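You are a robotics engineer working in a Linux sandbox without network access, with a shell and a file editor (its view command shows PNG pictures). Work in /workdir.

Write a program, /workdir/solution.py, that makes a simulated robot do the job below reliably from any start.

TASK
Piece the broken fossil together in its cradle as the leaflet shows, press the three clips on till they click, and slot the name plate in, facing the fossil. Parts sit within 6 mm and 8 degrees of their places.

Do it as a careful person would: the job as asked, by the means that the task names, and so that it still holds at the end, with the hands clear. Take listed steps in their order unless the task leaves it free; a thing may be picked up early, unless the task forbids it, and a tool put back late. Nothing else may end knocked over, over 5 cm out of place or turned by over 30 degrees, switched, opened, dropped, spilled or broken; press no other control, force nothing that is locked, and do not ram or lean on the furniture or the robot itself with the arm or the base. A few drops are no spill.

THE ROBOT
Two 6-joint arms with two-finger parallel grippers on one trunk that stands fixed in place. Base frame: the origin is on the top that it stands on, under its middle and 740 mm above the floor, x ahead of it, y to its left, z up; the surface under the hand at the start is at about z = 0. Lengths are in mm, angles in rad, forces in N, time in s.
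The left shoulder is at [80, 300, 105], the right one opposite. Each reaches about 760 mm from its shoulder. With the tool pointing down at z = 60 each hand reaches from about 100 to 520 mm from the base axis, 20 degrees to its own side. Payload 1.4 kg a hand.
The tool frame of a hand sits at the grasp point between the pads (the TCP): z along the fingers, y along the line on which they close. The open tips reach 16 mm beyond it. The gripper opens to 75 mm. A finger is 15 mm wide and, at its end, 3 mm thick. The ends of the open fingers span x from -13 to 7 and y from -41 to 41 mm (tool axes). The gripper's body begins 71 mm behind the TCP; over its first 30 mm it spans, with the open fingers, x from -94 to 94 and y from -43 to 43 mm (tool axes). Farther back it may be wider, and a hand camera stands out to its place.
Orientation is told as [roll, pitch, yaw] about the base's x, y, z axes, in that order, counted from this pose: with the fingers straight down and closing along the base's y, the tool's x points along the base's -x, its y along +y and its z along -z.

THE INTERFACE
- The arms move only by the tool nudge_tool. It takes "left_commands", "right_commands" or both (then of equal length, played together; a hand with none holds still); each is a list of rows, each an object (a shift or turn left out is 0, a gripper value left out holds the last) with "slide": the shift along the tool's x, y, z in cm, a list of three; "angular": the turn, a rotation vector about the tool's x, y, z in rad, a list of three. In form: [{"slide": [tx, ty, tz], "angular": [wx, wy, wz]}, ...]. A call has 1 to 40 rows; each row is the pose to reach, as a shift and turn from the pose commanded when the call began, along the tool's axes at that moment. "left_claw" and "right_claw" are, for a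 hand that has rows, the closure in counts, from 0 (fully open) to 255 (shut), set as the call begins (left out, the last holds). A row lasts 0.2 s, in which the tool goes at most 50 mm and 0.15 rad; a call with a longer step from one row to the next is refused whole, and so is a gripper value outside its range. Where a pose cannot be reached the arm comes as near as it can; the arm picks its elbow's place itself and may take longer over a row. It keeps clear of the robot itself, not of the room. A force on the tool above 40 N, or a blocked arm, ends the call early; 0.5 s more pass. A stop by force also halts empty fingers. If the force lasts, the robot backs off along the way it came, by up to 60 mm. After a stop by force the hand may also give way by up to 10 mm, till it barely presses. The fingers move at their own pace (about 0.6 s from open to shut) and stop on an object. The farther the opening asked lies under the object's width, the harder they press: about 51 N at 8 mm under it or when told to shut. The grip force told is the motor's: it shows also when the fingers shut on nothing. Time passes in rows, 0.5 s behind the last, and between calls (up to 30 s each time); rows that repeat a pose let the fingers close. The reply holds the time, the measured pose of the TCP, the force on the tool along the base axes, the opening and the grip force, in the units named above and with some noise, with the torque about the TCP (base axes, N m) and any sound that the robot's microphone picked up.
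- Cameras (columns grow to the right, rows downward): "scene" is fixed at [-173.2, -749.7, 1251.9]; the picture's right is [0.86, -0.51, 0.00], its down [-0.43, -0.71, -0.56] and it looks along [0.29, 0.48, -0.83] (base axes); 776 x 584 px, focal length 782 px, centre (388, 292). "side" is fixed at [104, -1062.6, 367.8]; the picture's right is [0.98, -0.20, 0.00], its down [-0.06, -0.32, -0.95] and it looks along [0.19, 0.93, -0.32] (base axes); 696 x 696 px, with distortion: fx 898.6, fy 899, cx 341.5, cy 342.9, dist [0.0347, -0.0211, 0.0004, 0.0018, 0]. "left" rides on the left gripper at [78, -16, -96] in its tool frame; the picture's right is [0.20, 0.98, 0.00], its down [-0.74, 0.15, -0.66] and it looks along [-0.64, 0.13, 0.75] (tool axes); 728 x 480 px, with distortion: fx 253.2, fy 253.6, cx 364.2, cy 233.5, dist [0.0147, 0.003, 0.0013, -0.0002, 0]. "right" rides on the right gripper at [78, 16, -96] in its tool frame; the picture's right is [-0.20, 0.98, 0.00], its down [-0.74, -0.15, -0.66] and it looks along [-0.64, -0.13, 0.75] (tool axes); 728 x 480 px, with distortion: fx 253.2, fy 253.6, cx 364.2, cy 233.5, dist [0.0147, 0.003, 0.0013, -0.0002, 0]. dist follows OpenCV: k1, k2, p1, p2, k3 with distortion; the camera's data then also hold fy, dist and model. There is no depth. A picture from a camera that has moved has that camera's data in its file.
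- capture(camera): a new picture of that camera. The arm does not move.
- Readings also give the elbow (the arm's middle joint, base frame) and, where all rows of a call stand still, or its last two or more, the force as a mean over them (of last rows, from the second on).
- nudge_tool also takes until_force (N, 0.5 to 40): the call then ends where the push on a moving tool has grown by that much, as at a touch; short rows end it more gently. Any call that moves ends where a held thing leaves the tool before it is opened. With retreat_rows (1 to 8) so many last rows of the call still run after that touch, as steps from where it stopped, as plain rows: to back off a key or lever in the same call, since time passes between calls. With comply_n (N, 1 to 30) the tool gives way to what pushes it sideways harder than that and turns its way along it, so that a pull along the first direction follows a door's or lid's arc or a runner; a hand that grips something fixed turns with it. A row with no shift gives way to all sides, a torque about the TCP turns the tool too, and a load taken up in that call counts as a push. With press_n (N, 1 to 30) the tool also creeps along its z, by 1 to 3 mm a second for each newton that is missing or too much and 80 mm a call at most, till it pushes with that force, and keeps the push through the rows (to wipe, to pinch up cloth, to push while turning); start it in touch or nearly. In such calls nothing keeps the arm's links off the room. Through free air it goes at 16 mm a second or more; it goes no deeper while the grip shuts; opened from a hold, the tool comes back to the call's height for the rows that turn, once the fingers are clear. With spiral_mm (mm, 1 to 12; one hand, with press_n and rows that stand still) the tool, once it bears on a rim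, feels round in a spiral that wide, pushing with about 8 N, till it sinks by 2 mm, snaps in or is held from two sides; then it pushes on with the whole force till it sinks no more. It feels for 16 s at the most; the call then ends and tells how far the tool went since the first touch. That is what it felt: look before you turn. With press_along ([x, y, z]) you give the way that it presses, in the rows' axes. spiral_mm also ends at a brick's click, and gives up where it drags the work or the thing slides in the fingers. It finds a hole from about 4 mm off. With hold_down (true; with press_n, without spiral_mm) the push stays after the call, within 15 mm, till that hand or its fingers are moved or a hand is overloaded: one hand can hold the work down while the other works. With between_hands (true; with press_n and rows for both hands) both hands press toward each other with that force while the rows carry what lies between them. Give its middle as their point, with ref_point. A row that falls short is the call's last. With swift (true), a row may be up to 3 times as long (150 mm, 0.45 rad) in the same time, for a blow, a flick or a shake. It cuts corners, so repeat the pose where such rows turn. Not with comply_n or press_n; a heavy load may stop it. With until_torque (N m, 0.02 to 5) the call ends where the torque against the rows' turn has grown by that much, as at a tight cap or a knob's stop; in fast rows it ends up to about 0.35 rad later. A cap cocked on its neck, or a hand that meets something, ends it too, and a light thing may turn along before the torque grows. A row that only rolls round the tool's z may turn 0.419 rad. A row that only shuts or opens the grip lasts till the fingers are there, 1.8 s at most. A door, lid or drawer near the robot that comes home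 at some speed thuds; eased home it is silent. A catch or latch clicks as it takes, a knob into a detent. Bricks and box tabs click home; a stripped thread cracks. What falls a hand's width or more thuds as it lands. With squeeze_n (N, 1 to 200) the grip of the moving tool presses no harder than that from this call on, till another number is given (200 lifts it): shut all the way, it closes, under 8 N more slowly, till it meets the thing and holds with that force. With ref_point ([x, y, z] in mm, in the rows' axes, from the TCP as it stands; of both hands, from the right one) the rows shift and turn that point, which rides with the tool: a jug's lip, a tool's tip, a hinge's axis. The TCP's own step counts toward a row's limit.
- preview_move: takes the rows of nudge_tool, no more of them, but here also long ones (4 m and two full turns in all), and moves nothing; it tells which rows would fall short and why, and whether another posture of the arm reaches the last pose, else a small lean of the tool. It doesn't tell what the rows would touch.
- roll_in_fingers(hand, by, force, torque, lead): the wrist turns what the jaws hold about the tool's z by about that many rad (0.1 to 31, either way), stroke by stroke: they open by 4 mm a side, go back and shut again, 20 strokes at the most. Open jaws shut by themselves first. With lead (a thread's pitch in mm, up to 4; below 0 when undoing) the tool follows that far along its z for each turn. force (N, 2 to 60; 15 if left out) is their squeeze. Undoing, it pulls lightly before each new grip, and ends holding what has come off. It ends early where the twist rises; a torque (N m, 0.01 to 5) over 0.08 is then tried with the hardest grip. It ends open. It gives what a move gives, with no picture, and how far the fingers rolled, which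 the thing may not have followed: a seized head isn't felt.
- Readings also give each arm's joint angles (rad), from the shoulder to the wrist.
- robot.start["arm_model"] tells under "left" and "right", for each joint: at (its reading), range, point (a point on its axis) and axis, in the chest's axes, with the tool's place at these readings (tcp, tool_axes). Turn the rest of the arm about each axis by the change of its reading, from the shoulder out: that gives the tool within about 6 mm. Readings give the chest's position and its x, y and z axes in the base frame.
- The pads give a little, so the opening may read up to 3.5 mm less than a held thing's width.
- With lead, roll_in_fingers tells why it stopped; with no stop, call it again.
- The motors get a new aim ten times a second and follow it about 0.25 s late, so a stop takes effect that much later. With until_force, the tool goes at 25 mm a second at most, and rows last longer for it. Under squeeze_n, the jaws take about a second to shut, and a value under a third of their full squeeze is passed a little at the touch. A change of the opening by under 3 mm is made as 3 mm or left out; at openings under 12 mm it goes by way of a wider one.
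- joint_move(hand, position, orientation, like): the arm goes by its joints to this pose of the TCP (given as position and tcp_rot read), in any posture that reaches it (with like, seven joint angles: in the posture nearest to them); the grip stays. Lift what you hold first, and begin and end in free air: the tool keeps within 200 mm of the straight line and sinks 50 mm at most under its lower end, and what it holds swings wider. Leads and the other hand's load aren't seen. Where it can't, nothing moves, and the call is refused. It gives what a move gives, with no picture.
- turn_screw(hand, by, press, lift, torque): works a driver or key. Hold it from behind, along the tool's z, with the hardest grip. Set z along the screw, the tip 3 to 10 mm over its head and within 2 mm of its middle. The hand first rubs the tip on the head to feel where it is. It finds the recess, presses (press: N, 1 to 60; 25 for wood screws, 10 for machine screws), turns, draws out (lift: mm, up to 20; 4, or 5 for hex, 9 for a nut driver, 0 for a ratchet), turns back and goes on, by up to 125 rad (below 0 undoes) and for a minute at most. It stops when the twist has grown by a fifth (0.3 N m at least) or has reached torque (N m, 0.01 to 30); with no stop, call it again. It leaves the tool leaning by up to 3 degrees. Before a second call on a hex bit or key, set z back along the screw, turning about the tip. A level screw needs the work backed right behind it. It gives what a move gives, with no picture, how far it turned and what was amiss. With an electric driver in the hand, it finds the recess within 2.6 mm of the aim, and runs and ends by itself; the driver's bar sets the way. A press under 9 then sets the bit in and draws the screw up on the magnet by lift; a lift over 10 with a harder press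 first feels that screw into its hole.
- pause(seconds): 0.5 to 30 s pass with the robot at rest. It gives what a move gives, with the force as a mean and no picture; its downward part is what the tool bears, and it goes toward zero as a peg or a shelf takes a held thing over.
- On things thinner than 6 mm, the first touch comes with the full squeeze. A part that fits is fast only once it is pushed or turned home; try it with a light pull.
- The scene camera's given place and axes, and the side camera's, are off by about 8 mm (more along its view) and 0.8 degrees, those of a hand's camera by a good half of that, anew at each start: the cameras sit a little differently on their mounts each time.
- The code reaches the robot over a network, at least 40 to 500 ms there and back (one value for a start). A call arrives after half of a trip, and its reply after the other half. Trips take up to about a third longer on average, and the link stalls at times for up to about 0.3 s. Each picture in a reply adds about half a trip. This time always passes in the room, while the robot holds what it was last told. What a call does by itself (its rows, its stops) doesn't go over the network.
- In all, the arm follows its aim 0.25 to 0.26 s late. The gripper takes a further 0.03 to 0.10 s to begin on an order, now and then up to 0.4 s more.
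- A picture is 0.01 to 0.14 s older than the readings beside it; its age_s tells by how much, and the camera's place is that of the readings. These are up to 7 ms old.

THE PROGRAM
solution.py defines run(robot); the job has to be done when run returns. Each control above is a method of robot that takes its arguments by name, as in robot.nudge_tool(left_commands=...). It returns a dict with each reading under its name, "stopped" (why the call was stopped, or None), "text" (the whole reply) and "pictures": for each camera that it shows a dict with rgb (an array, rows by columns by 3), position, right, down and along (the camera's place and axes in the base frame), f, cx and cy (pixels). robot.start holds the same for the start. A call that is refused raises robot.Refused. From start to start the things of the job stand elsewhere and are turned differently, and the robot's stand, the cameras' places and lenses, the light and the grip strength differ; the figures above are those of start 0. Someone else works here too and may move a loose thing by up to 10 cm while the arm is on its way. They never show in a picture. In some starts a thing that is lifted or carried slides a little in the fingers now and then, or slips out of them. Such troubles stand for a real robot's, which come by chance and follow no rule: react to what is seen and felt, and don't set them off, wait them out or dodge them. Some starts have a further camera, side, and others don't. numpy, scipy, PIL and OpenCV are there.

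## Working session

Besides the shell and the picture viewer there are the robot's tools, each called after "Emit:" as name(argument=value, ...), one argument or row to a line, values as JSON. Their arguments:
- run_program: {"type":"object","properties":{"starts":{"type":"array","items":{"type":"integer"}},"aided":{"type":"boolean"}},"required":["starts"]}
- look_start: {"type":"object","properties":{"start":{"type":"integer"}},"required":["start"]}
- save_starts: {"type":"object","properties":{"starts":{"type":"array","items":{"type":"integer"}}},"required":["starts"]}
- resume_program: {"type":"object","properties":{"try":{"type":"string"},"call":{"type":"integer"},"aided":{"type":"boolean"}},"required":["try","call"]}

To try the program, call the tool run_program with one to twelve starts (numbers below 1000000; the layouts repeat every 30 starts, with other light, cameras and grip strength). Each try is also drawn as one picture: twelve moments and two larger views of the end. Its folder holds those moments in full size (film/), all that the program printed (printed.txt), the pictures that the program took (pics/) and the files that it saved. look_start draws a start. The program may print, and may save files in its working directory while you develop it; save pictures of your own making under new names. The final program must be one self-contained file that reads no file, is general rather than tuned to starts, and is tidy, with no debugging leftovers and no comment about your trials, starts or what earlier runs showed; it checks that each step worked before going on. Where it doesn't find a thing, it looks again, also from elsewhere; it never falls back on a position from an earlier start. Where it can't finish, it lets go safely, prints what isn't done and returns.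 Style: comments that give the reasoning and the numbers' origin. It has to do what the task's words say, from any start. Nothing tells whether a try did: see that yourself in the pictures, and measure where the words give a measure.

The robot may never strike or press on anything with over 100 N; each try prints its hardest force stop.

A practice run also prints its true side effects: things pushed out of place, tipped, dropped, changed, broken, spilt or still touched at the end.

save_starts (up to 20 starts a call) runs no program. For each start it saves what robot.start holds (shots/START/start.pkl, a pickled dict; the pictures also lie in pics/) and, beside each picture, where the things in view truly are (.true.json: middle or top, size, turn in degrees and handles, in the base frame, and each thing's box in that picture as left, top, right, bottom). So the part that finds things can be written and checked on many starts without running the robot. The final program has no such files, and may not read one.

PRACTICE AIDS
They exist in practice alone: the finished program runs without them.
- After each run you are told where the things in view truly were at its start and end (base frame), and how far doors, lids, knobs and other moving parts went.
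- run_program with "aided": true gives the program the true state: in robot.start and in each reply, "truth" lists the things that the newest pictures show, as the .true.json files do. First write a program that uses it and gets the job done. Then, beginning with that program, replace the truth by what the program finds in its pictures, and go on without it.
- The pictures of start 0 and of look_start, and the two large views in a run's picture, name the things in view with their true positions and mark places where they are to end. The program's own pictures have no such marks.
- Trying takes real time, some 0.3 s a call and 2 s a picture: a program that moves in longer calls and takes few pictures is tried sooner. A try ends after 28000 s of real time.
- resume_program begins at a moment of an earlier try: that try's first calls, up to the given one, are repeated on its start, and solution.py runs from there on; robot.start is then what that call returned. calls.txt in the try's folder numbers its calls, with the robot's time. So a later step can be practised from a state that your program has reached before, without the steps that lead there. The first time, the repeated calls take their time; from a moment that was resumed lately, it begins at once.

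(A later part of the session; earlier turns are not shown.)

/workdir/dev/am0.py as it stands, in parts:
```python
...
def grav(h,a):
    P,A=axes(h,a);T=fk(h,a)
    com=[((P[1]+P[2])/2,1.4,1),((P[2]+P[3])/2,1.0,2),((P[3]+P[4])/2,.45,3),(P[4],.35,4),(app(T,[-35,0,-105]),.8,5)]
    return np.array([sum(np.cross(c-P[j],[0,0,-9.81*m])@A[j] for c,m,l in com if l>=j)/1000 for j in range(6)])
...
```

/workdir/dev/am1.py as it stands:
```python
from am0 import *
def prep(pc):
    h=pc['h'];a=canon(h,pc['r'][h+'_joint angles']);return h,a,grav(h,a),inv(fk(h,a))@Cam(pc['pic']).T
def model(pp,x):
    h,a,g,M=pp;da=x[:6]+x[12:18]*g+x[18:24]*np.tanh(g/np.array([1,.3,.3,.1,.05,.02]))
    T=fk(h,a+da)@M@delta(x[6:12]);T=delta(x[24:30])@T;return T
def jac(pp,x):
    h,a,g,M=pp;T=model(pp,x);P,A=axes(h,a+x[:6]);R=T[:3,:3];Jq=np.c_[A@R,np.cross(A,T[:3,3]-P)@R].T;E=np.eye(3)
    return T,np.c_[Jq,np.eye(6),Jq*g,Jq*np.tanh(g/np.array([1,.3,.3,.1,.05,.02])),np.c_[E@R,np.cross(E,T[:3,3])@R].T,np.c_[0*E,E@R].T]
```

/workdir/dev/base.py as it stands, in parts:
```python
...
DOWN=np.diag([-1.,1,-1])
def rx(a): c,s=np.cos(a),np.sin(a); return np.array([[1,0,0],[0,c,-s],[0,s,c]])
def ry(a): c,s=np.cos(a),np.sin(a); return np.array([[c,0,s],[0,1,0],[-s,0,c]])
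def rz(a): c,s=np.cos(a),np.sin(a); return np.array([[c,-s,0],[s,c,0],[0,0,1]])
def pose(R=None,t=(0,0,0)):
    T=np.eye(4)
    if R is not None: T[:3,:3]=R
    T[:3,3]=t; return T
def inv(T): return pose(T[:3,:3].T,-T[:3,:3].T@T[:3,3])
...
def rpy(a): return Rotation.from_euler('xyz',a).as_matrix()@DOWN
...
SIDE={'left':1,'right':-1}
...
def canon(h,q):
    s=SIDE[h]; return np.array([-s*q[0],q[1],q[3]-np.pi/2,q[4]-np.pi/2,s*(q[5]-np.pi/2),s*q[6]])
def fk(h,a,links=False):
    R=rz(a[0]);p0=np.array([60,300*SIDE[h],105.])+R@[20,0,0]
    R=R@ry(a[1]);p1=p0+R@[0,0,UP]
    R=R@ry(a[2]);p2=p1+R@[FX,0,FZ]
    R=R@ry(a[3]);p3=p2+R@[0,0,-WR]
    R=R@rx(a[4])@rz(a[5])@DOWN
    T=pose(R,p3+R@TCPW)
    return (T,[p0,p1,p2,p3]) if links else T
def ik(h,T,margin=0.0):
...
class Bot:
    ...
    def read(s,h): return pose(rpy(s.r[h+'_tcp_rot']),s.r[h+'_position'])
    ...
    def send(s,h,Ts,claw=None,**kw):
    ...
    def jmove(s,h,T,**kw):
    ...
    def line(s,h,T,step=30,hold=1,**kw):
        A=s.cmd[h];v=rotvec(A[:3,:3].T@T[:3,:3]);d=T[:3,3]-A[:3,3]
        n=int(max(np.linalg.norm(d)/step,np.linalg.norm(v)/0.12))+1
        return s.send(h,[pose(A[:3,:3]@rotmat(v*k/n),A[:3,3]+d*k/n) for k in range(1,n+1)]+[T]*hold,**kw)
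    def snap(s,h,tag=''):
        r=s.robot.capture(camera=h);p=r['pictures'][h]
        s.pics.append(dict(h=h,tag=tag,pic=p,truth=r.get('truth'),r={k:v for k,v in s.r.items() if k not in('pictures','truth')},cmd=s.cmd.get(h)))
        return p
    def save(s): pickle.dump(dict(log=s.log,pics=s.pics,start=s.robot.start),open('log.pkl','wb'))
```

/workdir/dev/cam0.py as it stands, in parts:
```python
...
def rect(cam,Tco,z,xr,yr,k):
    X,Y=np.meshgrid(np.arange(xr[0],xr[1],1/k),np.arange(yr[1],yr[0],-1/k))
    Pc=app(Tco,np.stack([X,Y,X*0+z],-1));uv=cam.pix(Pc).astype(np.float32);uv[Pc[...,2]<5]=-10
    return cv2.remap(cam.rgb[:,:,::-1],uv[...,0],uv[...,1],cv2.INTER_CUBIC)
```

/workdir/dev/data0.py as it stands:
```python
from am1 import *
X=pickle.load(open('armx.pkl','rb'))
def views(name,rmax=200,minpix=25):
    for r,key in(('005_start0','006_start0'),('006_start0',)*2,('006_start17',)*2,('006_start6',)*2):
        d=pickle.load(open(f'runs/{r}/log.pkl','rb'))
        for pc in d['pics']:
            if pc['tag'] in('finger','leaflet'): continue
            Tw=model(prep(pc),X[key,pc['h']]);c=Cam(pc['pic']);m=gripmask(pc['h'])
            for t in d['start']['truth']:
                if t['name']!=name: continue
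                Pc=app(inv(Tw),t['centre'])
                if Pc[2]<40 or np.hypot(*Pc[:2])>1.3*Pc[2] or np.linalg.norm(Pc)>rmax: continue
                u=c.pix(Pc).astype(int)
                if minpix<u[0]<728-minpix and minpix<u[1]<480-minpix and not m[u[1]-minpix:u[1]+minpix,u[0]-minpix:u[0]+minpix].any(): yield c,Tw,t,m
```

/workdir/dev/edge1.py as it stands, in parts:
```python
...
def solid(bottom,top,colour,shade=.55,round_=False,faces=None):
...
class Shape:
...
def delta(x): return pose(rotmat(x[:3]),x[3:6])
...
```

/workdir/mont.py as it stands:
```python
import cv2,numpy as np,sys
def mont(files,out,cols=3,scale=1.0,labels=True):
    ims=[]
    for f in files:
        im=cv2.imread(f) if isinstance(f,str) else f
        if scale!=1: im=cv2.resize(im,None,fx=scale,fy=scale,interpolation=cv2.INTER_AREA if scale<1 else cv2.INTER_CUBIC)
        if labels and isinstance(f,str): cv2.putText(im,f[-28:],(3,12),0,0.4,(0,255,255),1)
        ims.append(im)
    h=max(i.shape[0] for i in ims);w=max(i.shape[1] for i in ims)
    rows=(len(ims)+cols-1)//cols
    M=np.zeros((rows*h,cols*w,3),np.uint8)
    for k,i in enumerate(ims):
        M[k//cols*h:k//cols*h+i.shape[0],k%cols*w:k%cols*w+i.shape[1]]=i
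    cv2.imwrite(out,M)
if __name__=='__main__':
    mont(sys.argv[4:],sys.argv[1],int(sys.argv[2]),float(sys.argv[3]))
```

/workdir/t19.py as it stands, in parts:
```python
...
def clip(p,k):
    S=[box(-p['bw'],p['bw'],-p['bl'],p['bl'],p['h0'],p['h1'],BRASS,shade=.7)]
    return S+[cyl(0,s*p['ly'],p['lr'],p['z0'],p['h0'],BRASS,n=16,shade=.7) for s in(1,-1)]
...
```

```bash
cd /workdir; cat $(ls -d runs/* | tail -1)/printed.txt | cut -c1-140
```

```text
0 [1.747 0.78  0.659 0.751 0.81 ]
1 [1.124 1.18  1.014 0.624 0.676]
2 [1.354 0.633 0.869 0.796 0.603]
down [ 0.  0. 10.] [-1.5 -0.2 11.1] [ 1.9 11.5 -8.7  2.2 -1.8  1.1] [0.5, -0.4, -0.2] [-0.01, 0.06, 0.02]
down [0. 0. 8.] [-0.4 -1.   9.7] [ 4.5  9.4 -3.4  0.  -0.8  2.5] [-2.3, 0.5, 0.5] [0.04, 0.04, -0.07]
down [0. 0. 6.] [ 0.2 -0.2  7.6] [ 2.1  8.  -1.9  1.  -1.8  1.9] [-0.6, 0.3, 1.8] [0.03, 0.0, 0.02]
down [0. 0. 4.] [0.  0.3 6.1] [ 0.5  9.4 -1.5 -0.8 -1.8  3.5] [-0.2, -1.0, 1.2] [-0.02, 0.03, 0.04]
down [0. 0. 2.] [ 0.3 -0.5  4.1] [ 3.1  8.5 -0.4 -1.  -1.8  0.9] [-0.8, -0.8, 1.0] [0.0, 0.0, 0.0]
down [0. 0. 0.] [ 1.  -0.3  3.1] [ 2.5  9.3  3.3 -3.5 -1.7  1.5] [-0.2, -0.4, -0.2] [0.02, 0.0, 0.01]
down [ 0.  0. -2.] [ 0.5 -0.1  0.1] [ 1.9  7.8  0.4 -1.2 -1.8  2.1] [-0.4, 0.1, -0.3] [0.01, 0.05, -0.02]
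down [ 0.  0. -4.] [ 0.2 -0.1 -0.3] [ 1.8 11.3  2.9 -7.2 -1.8  2.2] [0.9, -0.2, 2.8] [0.01, 0.01, -0.02]
down [ 0.  0. -6.] [ 0.2  0.1 -0.4] [  1.2  14.2   7.4 -14.6  -1.8   2.8] [1.5, 0.4, 5.2] [-0.03, 0.06, 0.05]
down [ 0.  0. -8.] [ 0.2  0.  -0.4] [  1.5  17.4  12.1 -22.4  -1.8   2.5] [0.7, -0.1, 5.5] [0.02, 0.02, 0.0]
down [  0.   0. -10.] [ 0.3 -0.2 -0.2] [  2.2  20.6  17.6 -31.1  -1.8   1.8] [1.1, 0.5, 8.5] [0.04, 0.04, -0.02]
down [  0.   0. -16.] [ 0.4 -0.3 -0.4] [  2.5  29.8  31.1 -53.9  -1.8   1.5] [1.8, -0.1, 11.8] [0.0, 0.03, -0.02]
down [  0.   0. -22.] [ 0.3 -1.1 -0.8] [  5.3  45.6  36.7 -69.3  -1.6   1.7] [-0.2, -1.1, 16.4] [0.04, 0.0, -0.03]
down [  0.   0. -28.] [ 0.3 -0.5 -0.9] [  2.8  55.4  50.  -93.4  -0.6   3.2] [0.6, -0.7, 21.1] [0.03, 0.04, -0.03]
down [  0.   0. -34.] [ 0.3  0.  -1. ] [   1.4   70.4   57.9 -112.2   -1.4    2.6] [-0.9, -0.9, 24.1] [-0.01, 0.06, 0.0]
down [  0.   0. -40.] [-1.4 -0.8 -2.3] [   3.9   84.7   60.5 -131.1   -1.5    1.1] [0.2, -0.3, 28.7] [0.01, 0.1, -0.05]
down [  0.   0. -25.] [ 0.  -0.3 -0.9] [  1.8  57.3  35.8 -74.1  -0.3   3.2] [0.1, -0.5, 18.0] [-0.02, 0.01, -0.01]
down [  0.   0. -10.] [-0.1  0.2 -0.4] [  0.1  32.6   3.8 -17.4  -0.3   3.9] [-1.4, -0.8, 5.7] [0.02, 0.0, -0.01]
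down [0. 0. 0.] [-1.2 -0.2  2. ] [  1.9  17.4 -11.2   4.9  -1.6   2.1] [-2.2, -0.2, -0.8] [0.02, -0.03, -0.01]
down [ 0.  0. 10.] [-1.9 -0.2  8.5] [  1.9   4.9 -12.4   7.6  -2.    1.1] [0.6, -0.3, -1.0] [-0.01, -0.03, 0.02]
```

```bash
cd /workdir; cat > dev/ex4.py <<'E'
def run(robot):
    b=Bot(robot)
    b.jmove('left',pose(rz(-.6)@rx(-.0)@ry(-.75)@DOWN,[260,140,150]))
    T=pose(rz(-1.2)@ry(-.85)@DOWN,[200,40,130]);print(b.jmove('left',T))
    for yaw in(1.57,0,-.8):
        T=pose(rz(yaw)@DOWN,[270,-130,110]);print(b.jmove('right',T));b.snap('left','hand')
    b.send('right',[T]*4,claw=255);b.snap('left','hand')
    b.save()
E
cat dev/base.py dev/ex4.py > solution.py
```

```text
(no output)
```

```bash
cd /workdir; cat > t22.py <<'E'
import sys;sys.path.insert(0,'dev')
from data0 import *
from mont import mont
ims=[]
for s in range(30):
    d=pickle.load(open(f'shots/{s}/start.pkl','rb'));c=Cam(d['pictures']['side'])
    for h in SIDE:
        T=pose(rpy(d[h+'_tcp_rot']),d[h+'_position']);e=app(inv(T),c.T[:3,3]);u=c.pix(app(inv(c.T)@T,[-40,0,-80]))
        if 100<u[0]<600 and 100<u[1]<600: ims.append((np.linalg.norm(e)/c.f,s,h,e,c,T))
ims.sort(key=lambda a:a[0])
for a in ims[:8]: print(a[:4])
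out=[]
for _,s,h,e,c,T in ims[:1]+[a for a in ims if abs(a[3][0])>abs(a[3][1])*.6][:2]:
    n=-e/np.linalg.norm(e);M=np.eye(4)
    M[:3,:3]=np.array([[1,0,0],[0,0,1],[0,-1,0]]) if abs(e[1])>abs(e[0]) else np.array([[0,0,1],[1,0,0],[0,-1,0]])
    im=rect(c,inv(c.T)@T@M,0,(-130,130),(-40,260),2);im=np.clip(im*2.,0,255).astype(np.uint8);print(s,h,e)
    for x in range(-100,101,50): cv2.line(im,((x+130)*2,0),((x+130)*2,600),(0,255,0))
    for z in range(0,251,50): cv2.line(im,(0,(260-z)*2),(520,(260-z)*2),(0,255,0))
    out.append(im)
mont(out,'v/a.png',3)
E
python t22.py
```

```text
(np.float64(0.6629145470358102), 15, 'right', array([-305.556, -473.69 , -207.495]))
(np.float64(0.7195379549485541), 4, 'right', array([ 169.45 , -549.248, -204.312]))
(np.float64(0.7661932609006749), 20, 'right', array([-290.923, -449.84 , -324.115]))
(np.float64(0.822116845859278), 10, 'right', array([-284.991, -450.035, -368.108]))
(np.float64(0.8930771213591187), 12, 'right', array([ 159.749, -660.564, -309.353]))
(np.float64(0.9384611884095192), 17, 'right', array([  12.691, -592.779, -427.19 ]))
(np.float64(0.9509949524862382), 0, 'right', array([ 300.396, -765.001, -234.126]))
(np.float64(1.0092405632134613), 19, 'right', array([ 246.672, -840.765, -361.581]))
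15 right [-305.556 -473.69  -207.495]
15 right [-305.556 -473.69  -207.495]
20 right [-290.923 -449.84  -324.115]
```

View /workdir/v/a.png

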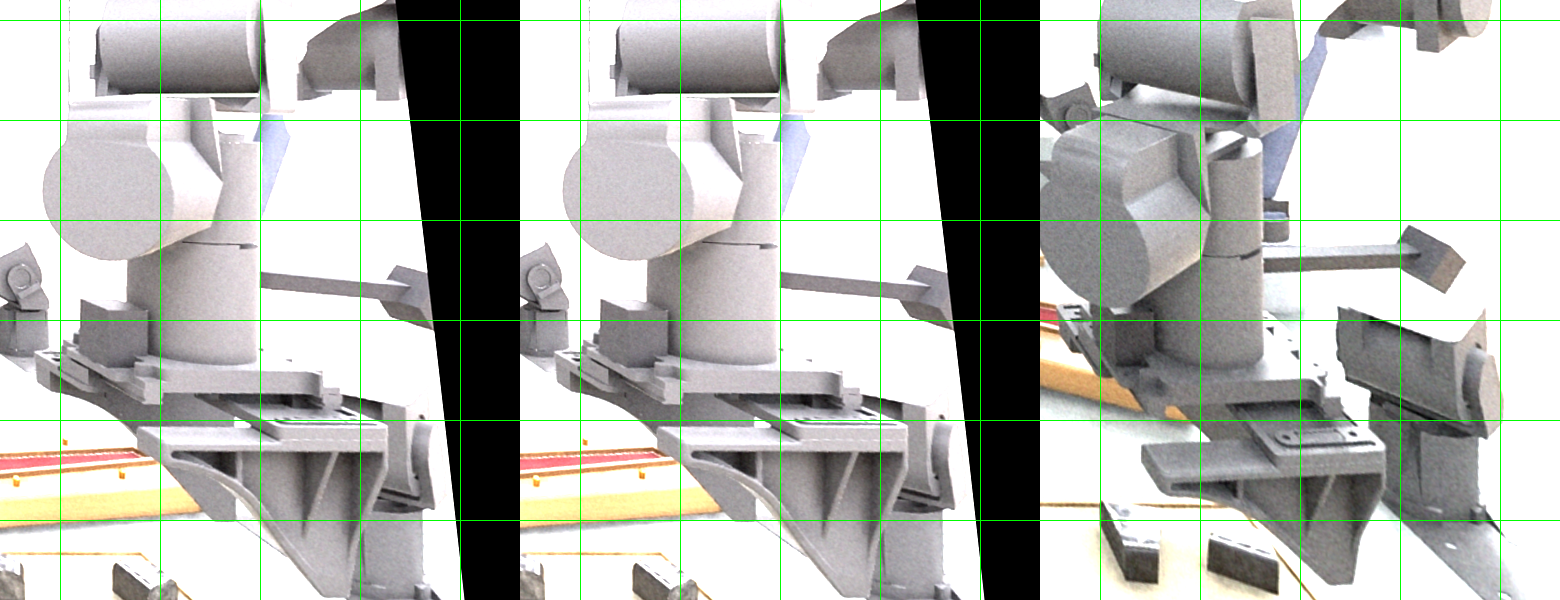

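Emit:
run_program(
  starts=[0],
)

```text
start 0: the program ran to its end; ended at 15 s after 10 calls; force stops 0; side effects: none; picture: runs/009_start0/film.png
truly, at the start (base frame, mm): fossil cradle middle [295.0, -56.0, 18.0], turned -32.0 degrees; fossil piece middle [391.0, 243.0, 20.0], turned -50.0 degrees; fossil piece middle [255.0, -306.0, 20.0], turned -112.0 degrees; fossil piece middle [325.0, 244.0, 20.0], turned -165.0 degrees; fossil piece middle [288.0, 159.0, 20.0], turned 20.0 degrees; fossil piece middle [419.0, -310.0, 20.0], turned -74.0 degrees; fossil piece middle [230.0, 277.0, 20.0], turned -23.0 degrees; fossil piece middle [376.0, 146.0, 20.0], turned 170.0 degrees; fossil piece middle [328.0, -389.0, 20.0], turned -45.0 degrees; fossil piece middle [337.0, 303.0, 20.0], turned -88.0 degrees; name plate middle [429.0, -417.0, 32.0], turned -92.0 degrees; bridge clip middle [220.0, -426.0, 21.0], turned -96.0 degrees; bridge clip middle [403.0, -448.0, 21.0], turned 177.0 degrees; bridge clip middle [310.0, -565.0, 6.0], turned 107.0 degrees; clip board middle [336.0, -364.0, 9.0], turned -92.0 degrees; shard board middle [323.0, 214.0, 6.0], turned -89.0 degrees
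truly, at the end (base frame, mm): fossil cradle middle [295.0, -56.0, 18.0], turned -32.0 degrees; fossil piece middle [391.0, 243.0, 20.0], turned -50.0 degrees; fossil piece middle [255.0, -306.0, 20.0], turned -112.0 degrees; fossil piece middle [325.0, 244.0, 20.0], turned -165.0 degrees; fossil piece middle [288.0, 159.0, 20.0], turned 20.0 degrees; fossil piece middle [419.0, -310.0, 20.0], turned -74.0 degrees; fossil piece middle [230.0, 277.0, 20.0], turned -23.0 degrees; fossil piece middle [376.0, 146.0, 20.0], turned 170.0 degrees; fossil piece middle [328.0, -389.0, 20.0], turned -45.0 degrees; fossil piece middle [337.0, 303.0, 20.0], turned -88.0 degrees; name plate middle [429.0, -417.0, 32.0], turned -92.0 degrees; bridge clip middle [220.0, -426.0, 21.0], turned -96.0 degrees; bridge clip middle [403.0, -448.0, 21.0], turned 177.0 degrees; bridge clip middle [310.0, -565.0, 6.0], turned 107.0 degrees; shard board middle [323.0, 214.0, 6.0], turned -89.0 degrees; clip board middle [336.0, -364.0, 9.0], turned -92.0 degrees
True
True
True
True
```

```bash
cd /workdir; cat > t23.py <<'E'
import sys;sys.path.insert(0,'dev')
from data0 import *
from mont import mont
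import glob
d=pickle.load(open(sorted(glob.glob('runs/*'))[-1]+'/log.pkl','rb'));out=[]
def fingers(w):
    S=[]
    for s in(1,-1):
        sec=[[(xa,s*(w/2+yi),z),(xa,s*(w/2+yo),z),(xb,s*(w/2+yo),z),(xb,s*(w/2+yi),z)] for z,xa,xb,yi,yo in((15,6,-6,0,2.8),(-11.2,6,-29.5,.64,7.4),(-52,6,-60.3,3.3,24.5),(-53,6,-94,3,30),(-70,6,-94,3,30))]
        S+=[solid(a,b,STEEL,shade=1) for a,b in zip(sec,sec[1:])]
    return S+[box(-94,6,-43,43,-101,-71,STEEL),cyl(-44,0,32,-200,-101,STEEL),box(62,94,-5,37,-125,-82,STEEL)]
for pc in d['pics']:
    Tw=model(prep(pc),X['006_start0','left']);x=X['006_start0','right'];a=canon('right',pc['r']['right_joint angles']);g=grav('right',a)
    T=delta(x[24:30])@fk('right',a+x[:6]+x[12:18]*g+x[18:24]*np.tanh(g/np.array([1,.3,.3,.1,.05,.02])));c=Cam(pc['pic']);c.rgb=(255*(c.rgb/255)**.6).astype(np.uint8)
    im=cv2.resize(c.rgb[:,:,::-1],None,fx=2,fy=2,interpolation=2)
    for u in c.pix(app(inv(Tw)@T,Shape(fingers(pc['r']['right_width']),2).P)): cv2.circle(im,tuple((u*2).astype(int).tolist()),0,(0,255,0),-1)
    out.append(im[:760,330:1130])
mont(out,'v/a.png',2)
E
python t23.py
```

```text
(no output)
```

View /workdir/v/a.png

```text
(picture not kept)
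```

View /workdir/v/a.png

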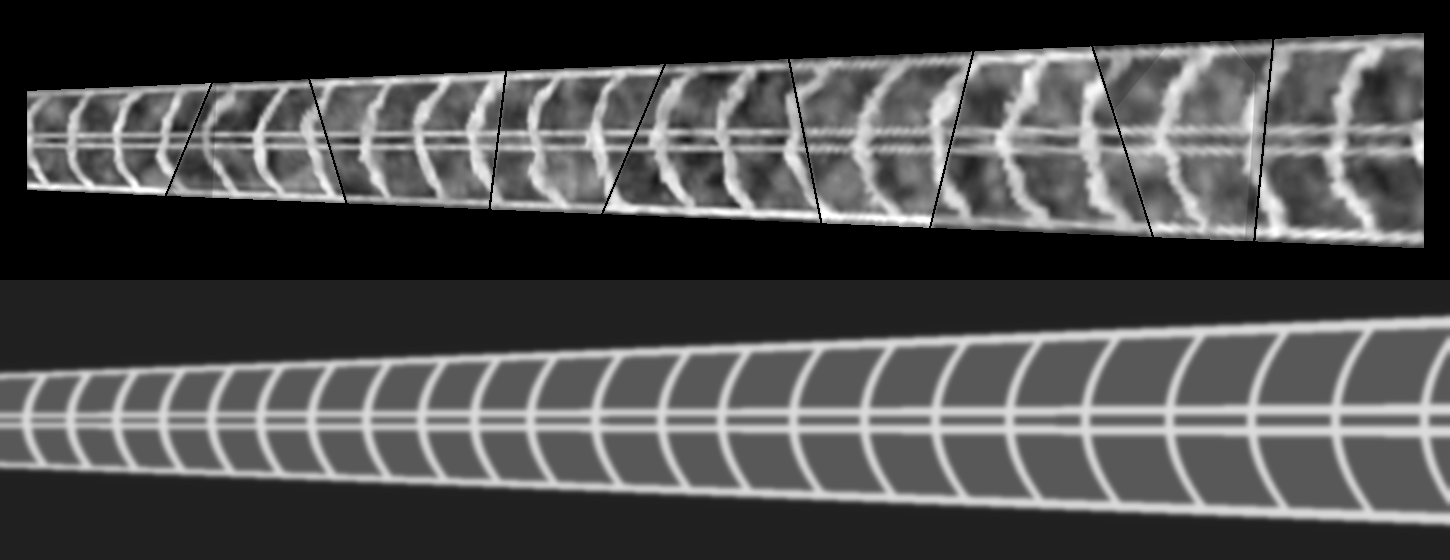

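```bash
cd /workdir; cat > t25.py <<'E'
import sys;sys.path.insert(0,'dev')
from am1 import *
d=pickle.load(open('shots/0/start.pkl','rb'));h='right';c=Cam(d['pictures'][h]);M=inv(pose(rpy(d[h+'_tcp_rot']),d[h+'_position']))@c.T
m=np.zeros((480,728),np.uint8);cv2.fillPoly(m,[np.array([(360,188),(376,188),(470,300),(728,330),(728,480),(0,480),(0,330),(280,300)])],1)
P=np.array([(x,y,20) for x in range(100,531,15) for y in range(-630,60,15)],float)
def cover(T):
    C=T@M;ok=(C[2,3]-20)/np.linalg.norm(P-C[:3,3],axis=1)>.72
    for o in((25,25,0),(25,-25,0),(-25,25,0),(-25,-25,0)):
        Pc=app(inv(C),P+o);Pc[:,2]=np.maximum(Pc[:,2],1);Pc[:,:2]=np.clip(Pc[:,:2],-2*Pc[:,2:],2*Pc[:,2:]);u=c.pix(Pc).astype(int);k=(u[:,0]>0)&(u[:,0]<728)&(u[:,1]>0)&(u[:,1]<480);k[k]=m[u[k,1],u[k,0]]==0;ok&=k
    return ok
S=[(400,-400,110,-.1,0),(380,-250,120,0,0),(370,-100,110,.3,0),(260,-50,130,1.5,.25),(200,-130,130,1.9,.3),(190,-300,130,0,.3),(200,-430,130,-1.4,.3),(330,-400,130,-1.5,.2),(310,-210,130,1.4,.3)]
N=0
for x,y,z,yaw,p in S:
    T=pose(rz(yaw)@ry(p)@DOWN,[x,y,z]);print(ik(h,T,.03),(T@M)[:3,3]);N=N+cover(T)
for r in N.reshape(29,-1)[::-2]: print(''.join(str(v) if v else '.' for v in r[::-1]))
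E
python t25.py
```

```text
[-0.266  0.497 -0.309 -0.188 -0.     0.166] [ 322.904 -375.995  205.942]
[ 0.137  0.369 -0.165 -0.204 -0.    -0.137] [ 300.893 -233.812  215.942]
[ 0.544  0.56  -0.405 -0.155 -0.    -0.244] [ 289.642 -107.913  205.942]
None [ 240.11  -101.634  242.531]
[ 1.164  0.092  0.227 -0.094 -0.2    0.714] [ 199.948 -179.919  245.035]
None [ 142.779 -283.812  245.035]
None [ 207.926 -380.714  245.035]
[-0.569  0.243  0.011 -0.134  0.16  -0.922] [ 342.011 -340.532  239.746]
[ 0.595  0.246  0.045 -0.08  -0.215  0.782] [ 286.022 -253.783  245.035]
...........................1111111............
................11111111211111111111..........
............11221111122222321111111111........
...11111112222343212222223431111111221........
.12222112233344333233223343444333322111.......
1111222444444443323332222444444222222211......
1111233333333323322333222233332222222221......
111122232222232221111111.233332211111111......
.......2222332222211111.11222221111...........
........11233333332111..11222222311...........
......112333233333221...112223322221..........
.11111123332233333322...1123333322221.........
1111111113322333333211122233333221111.........
1111111111122233333111111122222222111.........
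1111111111111222221...111222222222222.........
```

```bash
cd /workdir; cat >> t25.py <<'E'
rng=np.random.default_rng(0);C=[]
HP=np.array([(x,y,z) for x,z in((-94,-55),(10,-55),(110,-110),(-94,-200)) for y in(-45,45)]+[(0,0,16)],float)
while len(C)<3000:
    s=(rng.integers(15,48)*10,-rng.integers(2,48)*10,rng.integers(10,16)*10,rng.integers(-22,23)/10,rng.integers(-4,5)/10);T=pose(rz(s[3])@ry(s[4])@DOWN,s[:3]);Q=app(T,HP)
    if ik(h,T,.04) is None or Q[:,1].min()<-520 or np.hypot(Q[:,0]-15,Q[:,1]).min()<120 or np.hypot(Q[:,0]-60,Q[:,1]+300).min()<90 or (Q[:,0]-.72*Q[:,2]).max()>400: continue
    C.append((s,cover(T)))
A=np.array([c[1] for c in C]).astype(int);w=np.where((P[:,0]>500)|(P[:,1]>20),.3,1);val=np.array([0,1,1.35,1.42]+[1.42]*10)
sel=list(rng.integers(0,len(C),8))
for it in range(48):
    k=it%8;N=A[sel].sum(0)-A[sel[k]];sel[k]=(val[N+A]@w).argmax()
sel.sort(key=lambda k:np.arctan2(C[k][0][1]+300,C[k][0][0]-60))
for k in sel: s=C[k][0];print(tuple(map(float,s)),ik(h,pose(rz(s[3])@ry(s[4])@DOWN,s[:3])))
for r in A[sel].sum(0).reshape(29,-1)[::-2]: print(''.join(str(v) if v else '.' for v in r[::-1]))
E
python t25.py | tail -23
```

```text
(170.0, -430.0, 150.0, 0.2, 0.1) [-0.609 -0.229  0.378 -0.081 -0.072  0.807]
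(220.0, -450.0, 130.0, 0.2, 0.3) [-0.486  0.106  0.213 -0.083 -0.188  0.664]
(320.0, -430.0, 140.0, 1.4, 0.4) [-0.094  0.038  0.277 -0.282 -0.399  1.488]
(330.0, -410.0, 150.0, 0.7, 0.1) [-0.221  0.219 -0.067 -0.091 -0.08   0.919]
(280.0, -250.0, 150.0, -2.1, 0.3) [-0.164 -0.401  0.557 -0.265  0.28  -1.952]
(370.0, -210.0, 150.0, -2.0, 0.4) [-0.022 -0.068  0.346 -0.443  0.366 -2.009]
(290.0, -200.0, 150.0, -1.6, 0.4) [-0.023 -0.173  0.433 -0.263  0.4   -1.577]
(320.0, -50.0, 150.0, -1.4, 0.2) [ 0.57   0.177  0.011 -0.267  0.184 -1.977]
..111111111..1112222221111111111111111........
..11111111111222222222222222222112211111111...
..111111111123322222222333222121222222222111..
.111111111133322222223333221111222222222222...
.11111111122222222122222211111113222222222111.
.1111111212222221222331111111111212222222111..
.1111111112222232212222222112212232222222.....
.111122212222232112222333222222211222111.111..
.111222112223333112112233221111122111112211111
.112222233333332212123333333321111111222222111
.111122244444333322333334433221112112222222221
.111112344444443323333233333332332232222222222
.111112333333323223422333333333333332222222222
.111112233322222233323223333333333322222222222
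.111111111112222222211111122222222111111111111
```

```bash
cd /workdir; cat > dev/rec.py <<'E'


class _Recorder:
    def __init__(s, robot):
        s._r, s.start, s.Refused, s.log = robot, robot.start, robot.Refused, []

    @staticmethod
    def _slim(r):
        return {**r, 'pictures': {k: {a: b for a, b in p.items() if a != 'rgb'} for k, p in r.get('pictures', {}).items()}}

    def __getattr__(s, name):
        def call(**kw):
            r = getattr(s._r, name)(**kw)
            s.log.append((name, kw, s._slim(r)))
            return r
        return call


_run = run


def run(robot):
    import pickle, time
    rec = _Recorder(robot)
    try:
        _run(rec)
    finally:
        pickle.dump((rec._slim(rec.start), rec.log), open('rec.pkl', 'wb'))
E
cat > dev/ex5.py <<'E'
SURVEY=[(360,90,120,-.4,0),(320,50,150,1.4,.2),(370,210,150,2.0,.4),(290,200,150,1.6,.4),(280,250,150,2.1,.3),(330,410,150,-.7,.1),(320,430,140,-1.4,.4),(220,450,130,-.2,.3),(170,430,150,-.2,.1)]
def run(robot):
    b=Bot(robot)
    for h,s in SIDE.items():
        for x,y,z,yaw,p in SURVEY:
            b.jmove(h,pose(rz(yaw*s)@ry(p)@DOWN,[x,y*s,z]),claw=255);robot.capture(camera=h)
E
cat dev/base.py dev/ex5.py dev/rec.py > solution.py; python - <<'E'
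import sys;sys.path.insert(0,'/workdir/dev')
from base import *
exec(open('/workdir/dev/ex5.py').read())
a=ik('left',pose(DOWN,[399,296,107]))
for x,y,z,yaw,p in SURVEY:
    b=ik('left',pose(rz(yaw)@ry(p)@DOWN,[x,y,z]));P=np.array([fk('left',a+(b-a)*k)[:3,3] for k in np.linspace(0,1,20)]);print(P.min(0),P.max(0));a=b
E
```

```text
[360.  90. 107.] [401.739 296.    120.   ]
[320.     49.644 120.   ] [360.  90. 150.]
[320.  50. 150.] [370.    210.    151.203]
[290.    200.    149.225] [370. 210. 150.]
[280. 200. 150.] [290.    250.    150.814]
[276.551 250.    150.   ] [330.    410.    152.703]
[320. 410. 140.] [330. 430. 150.]
[220.    430.    129.819] [320.    452.309 140.   ]
[170. 430. 130.] [220. 450. 150.]
```

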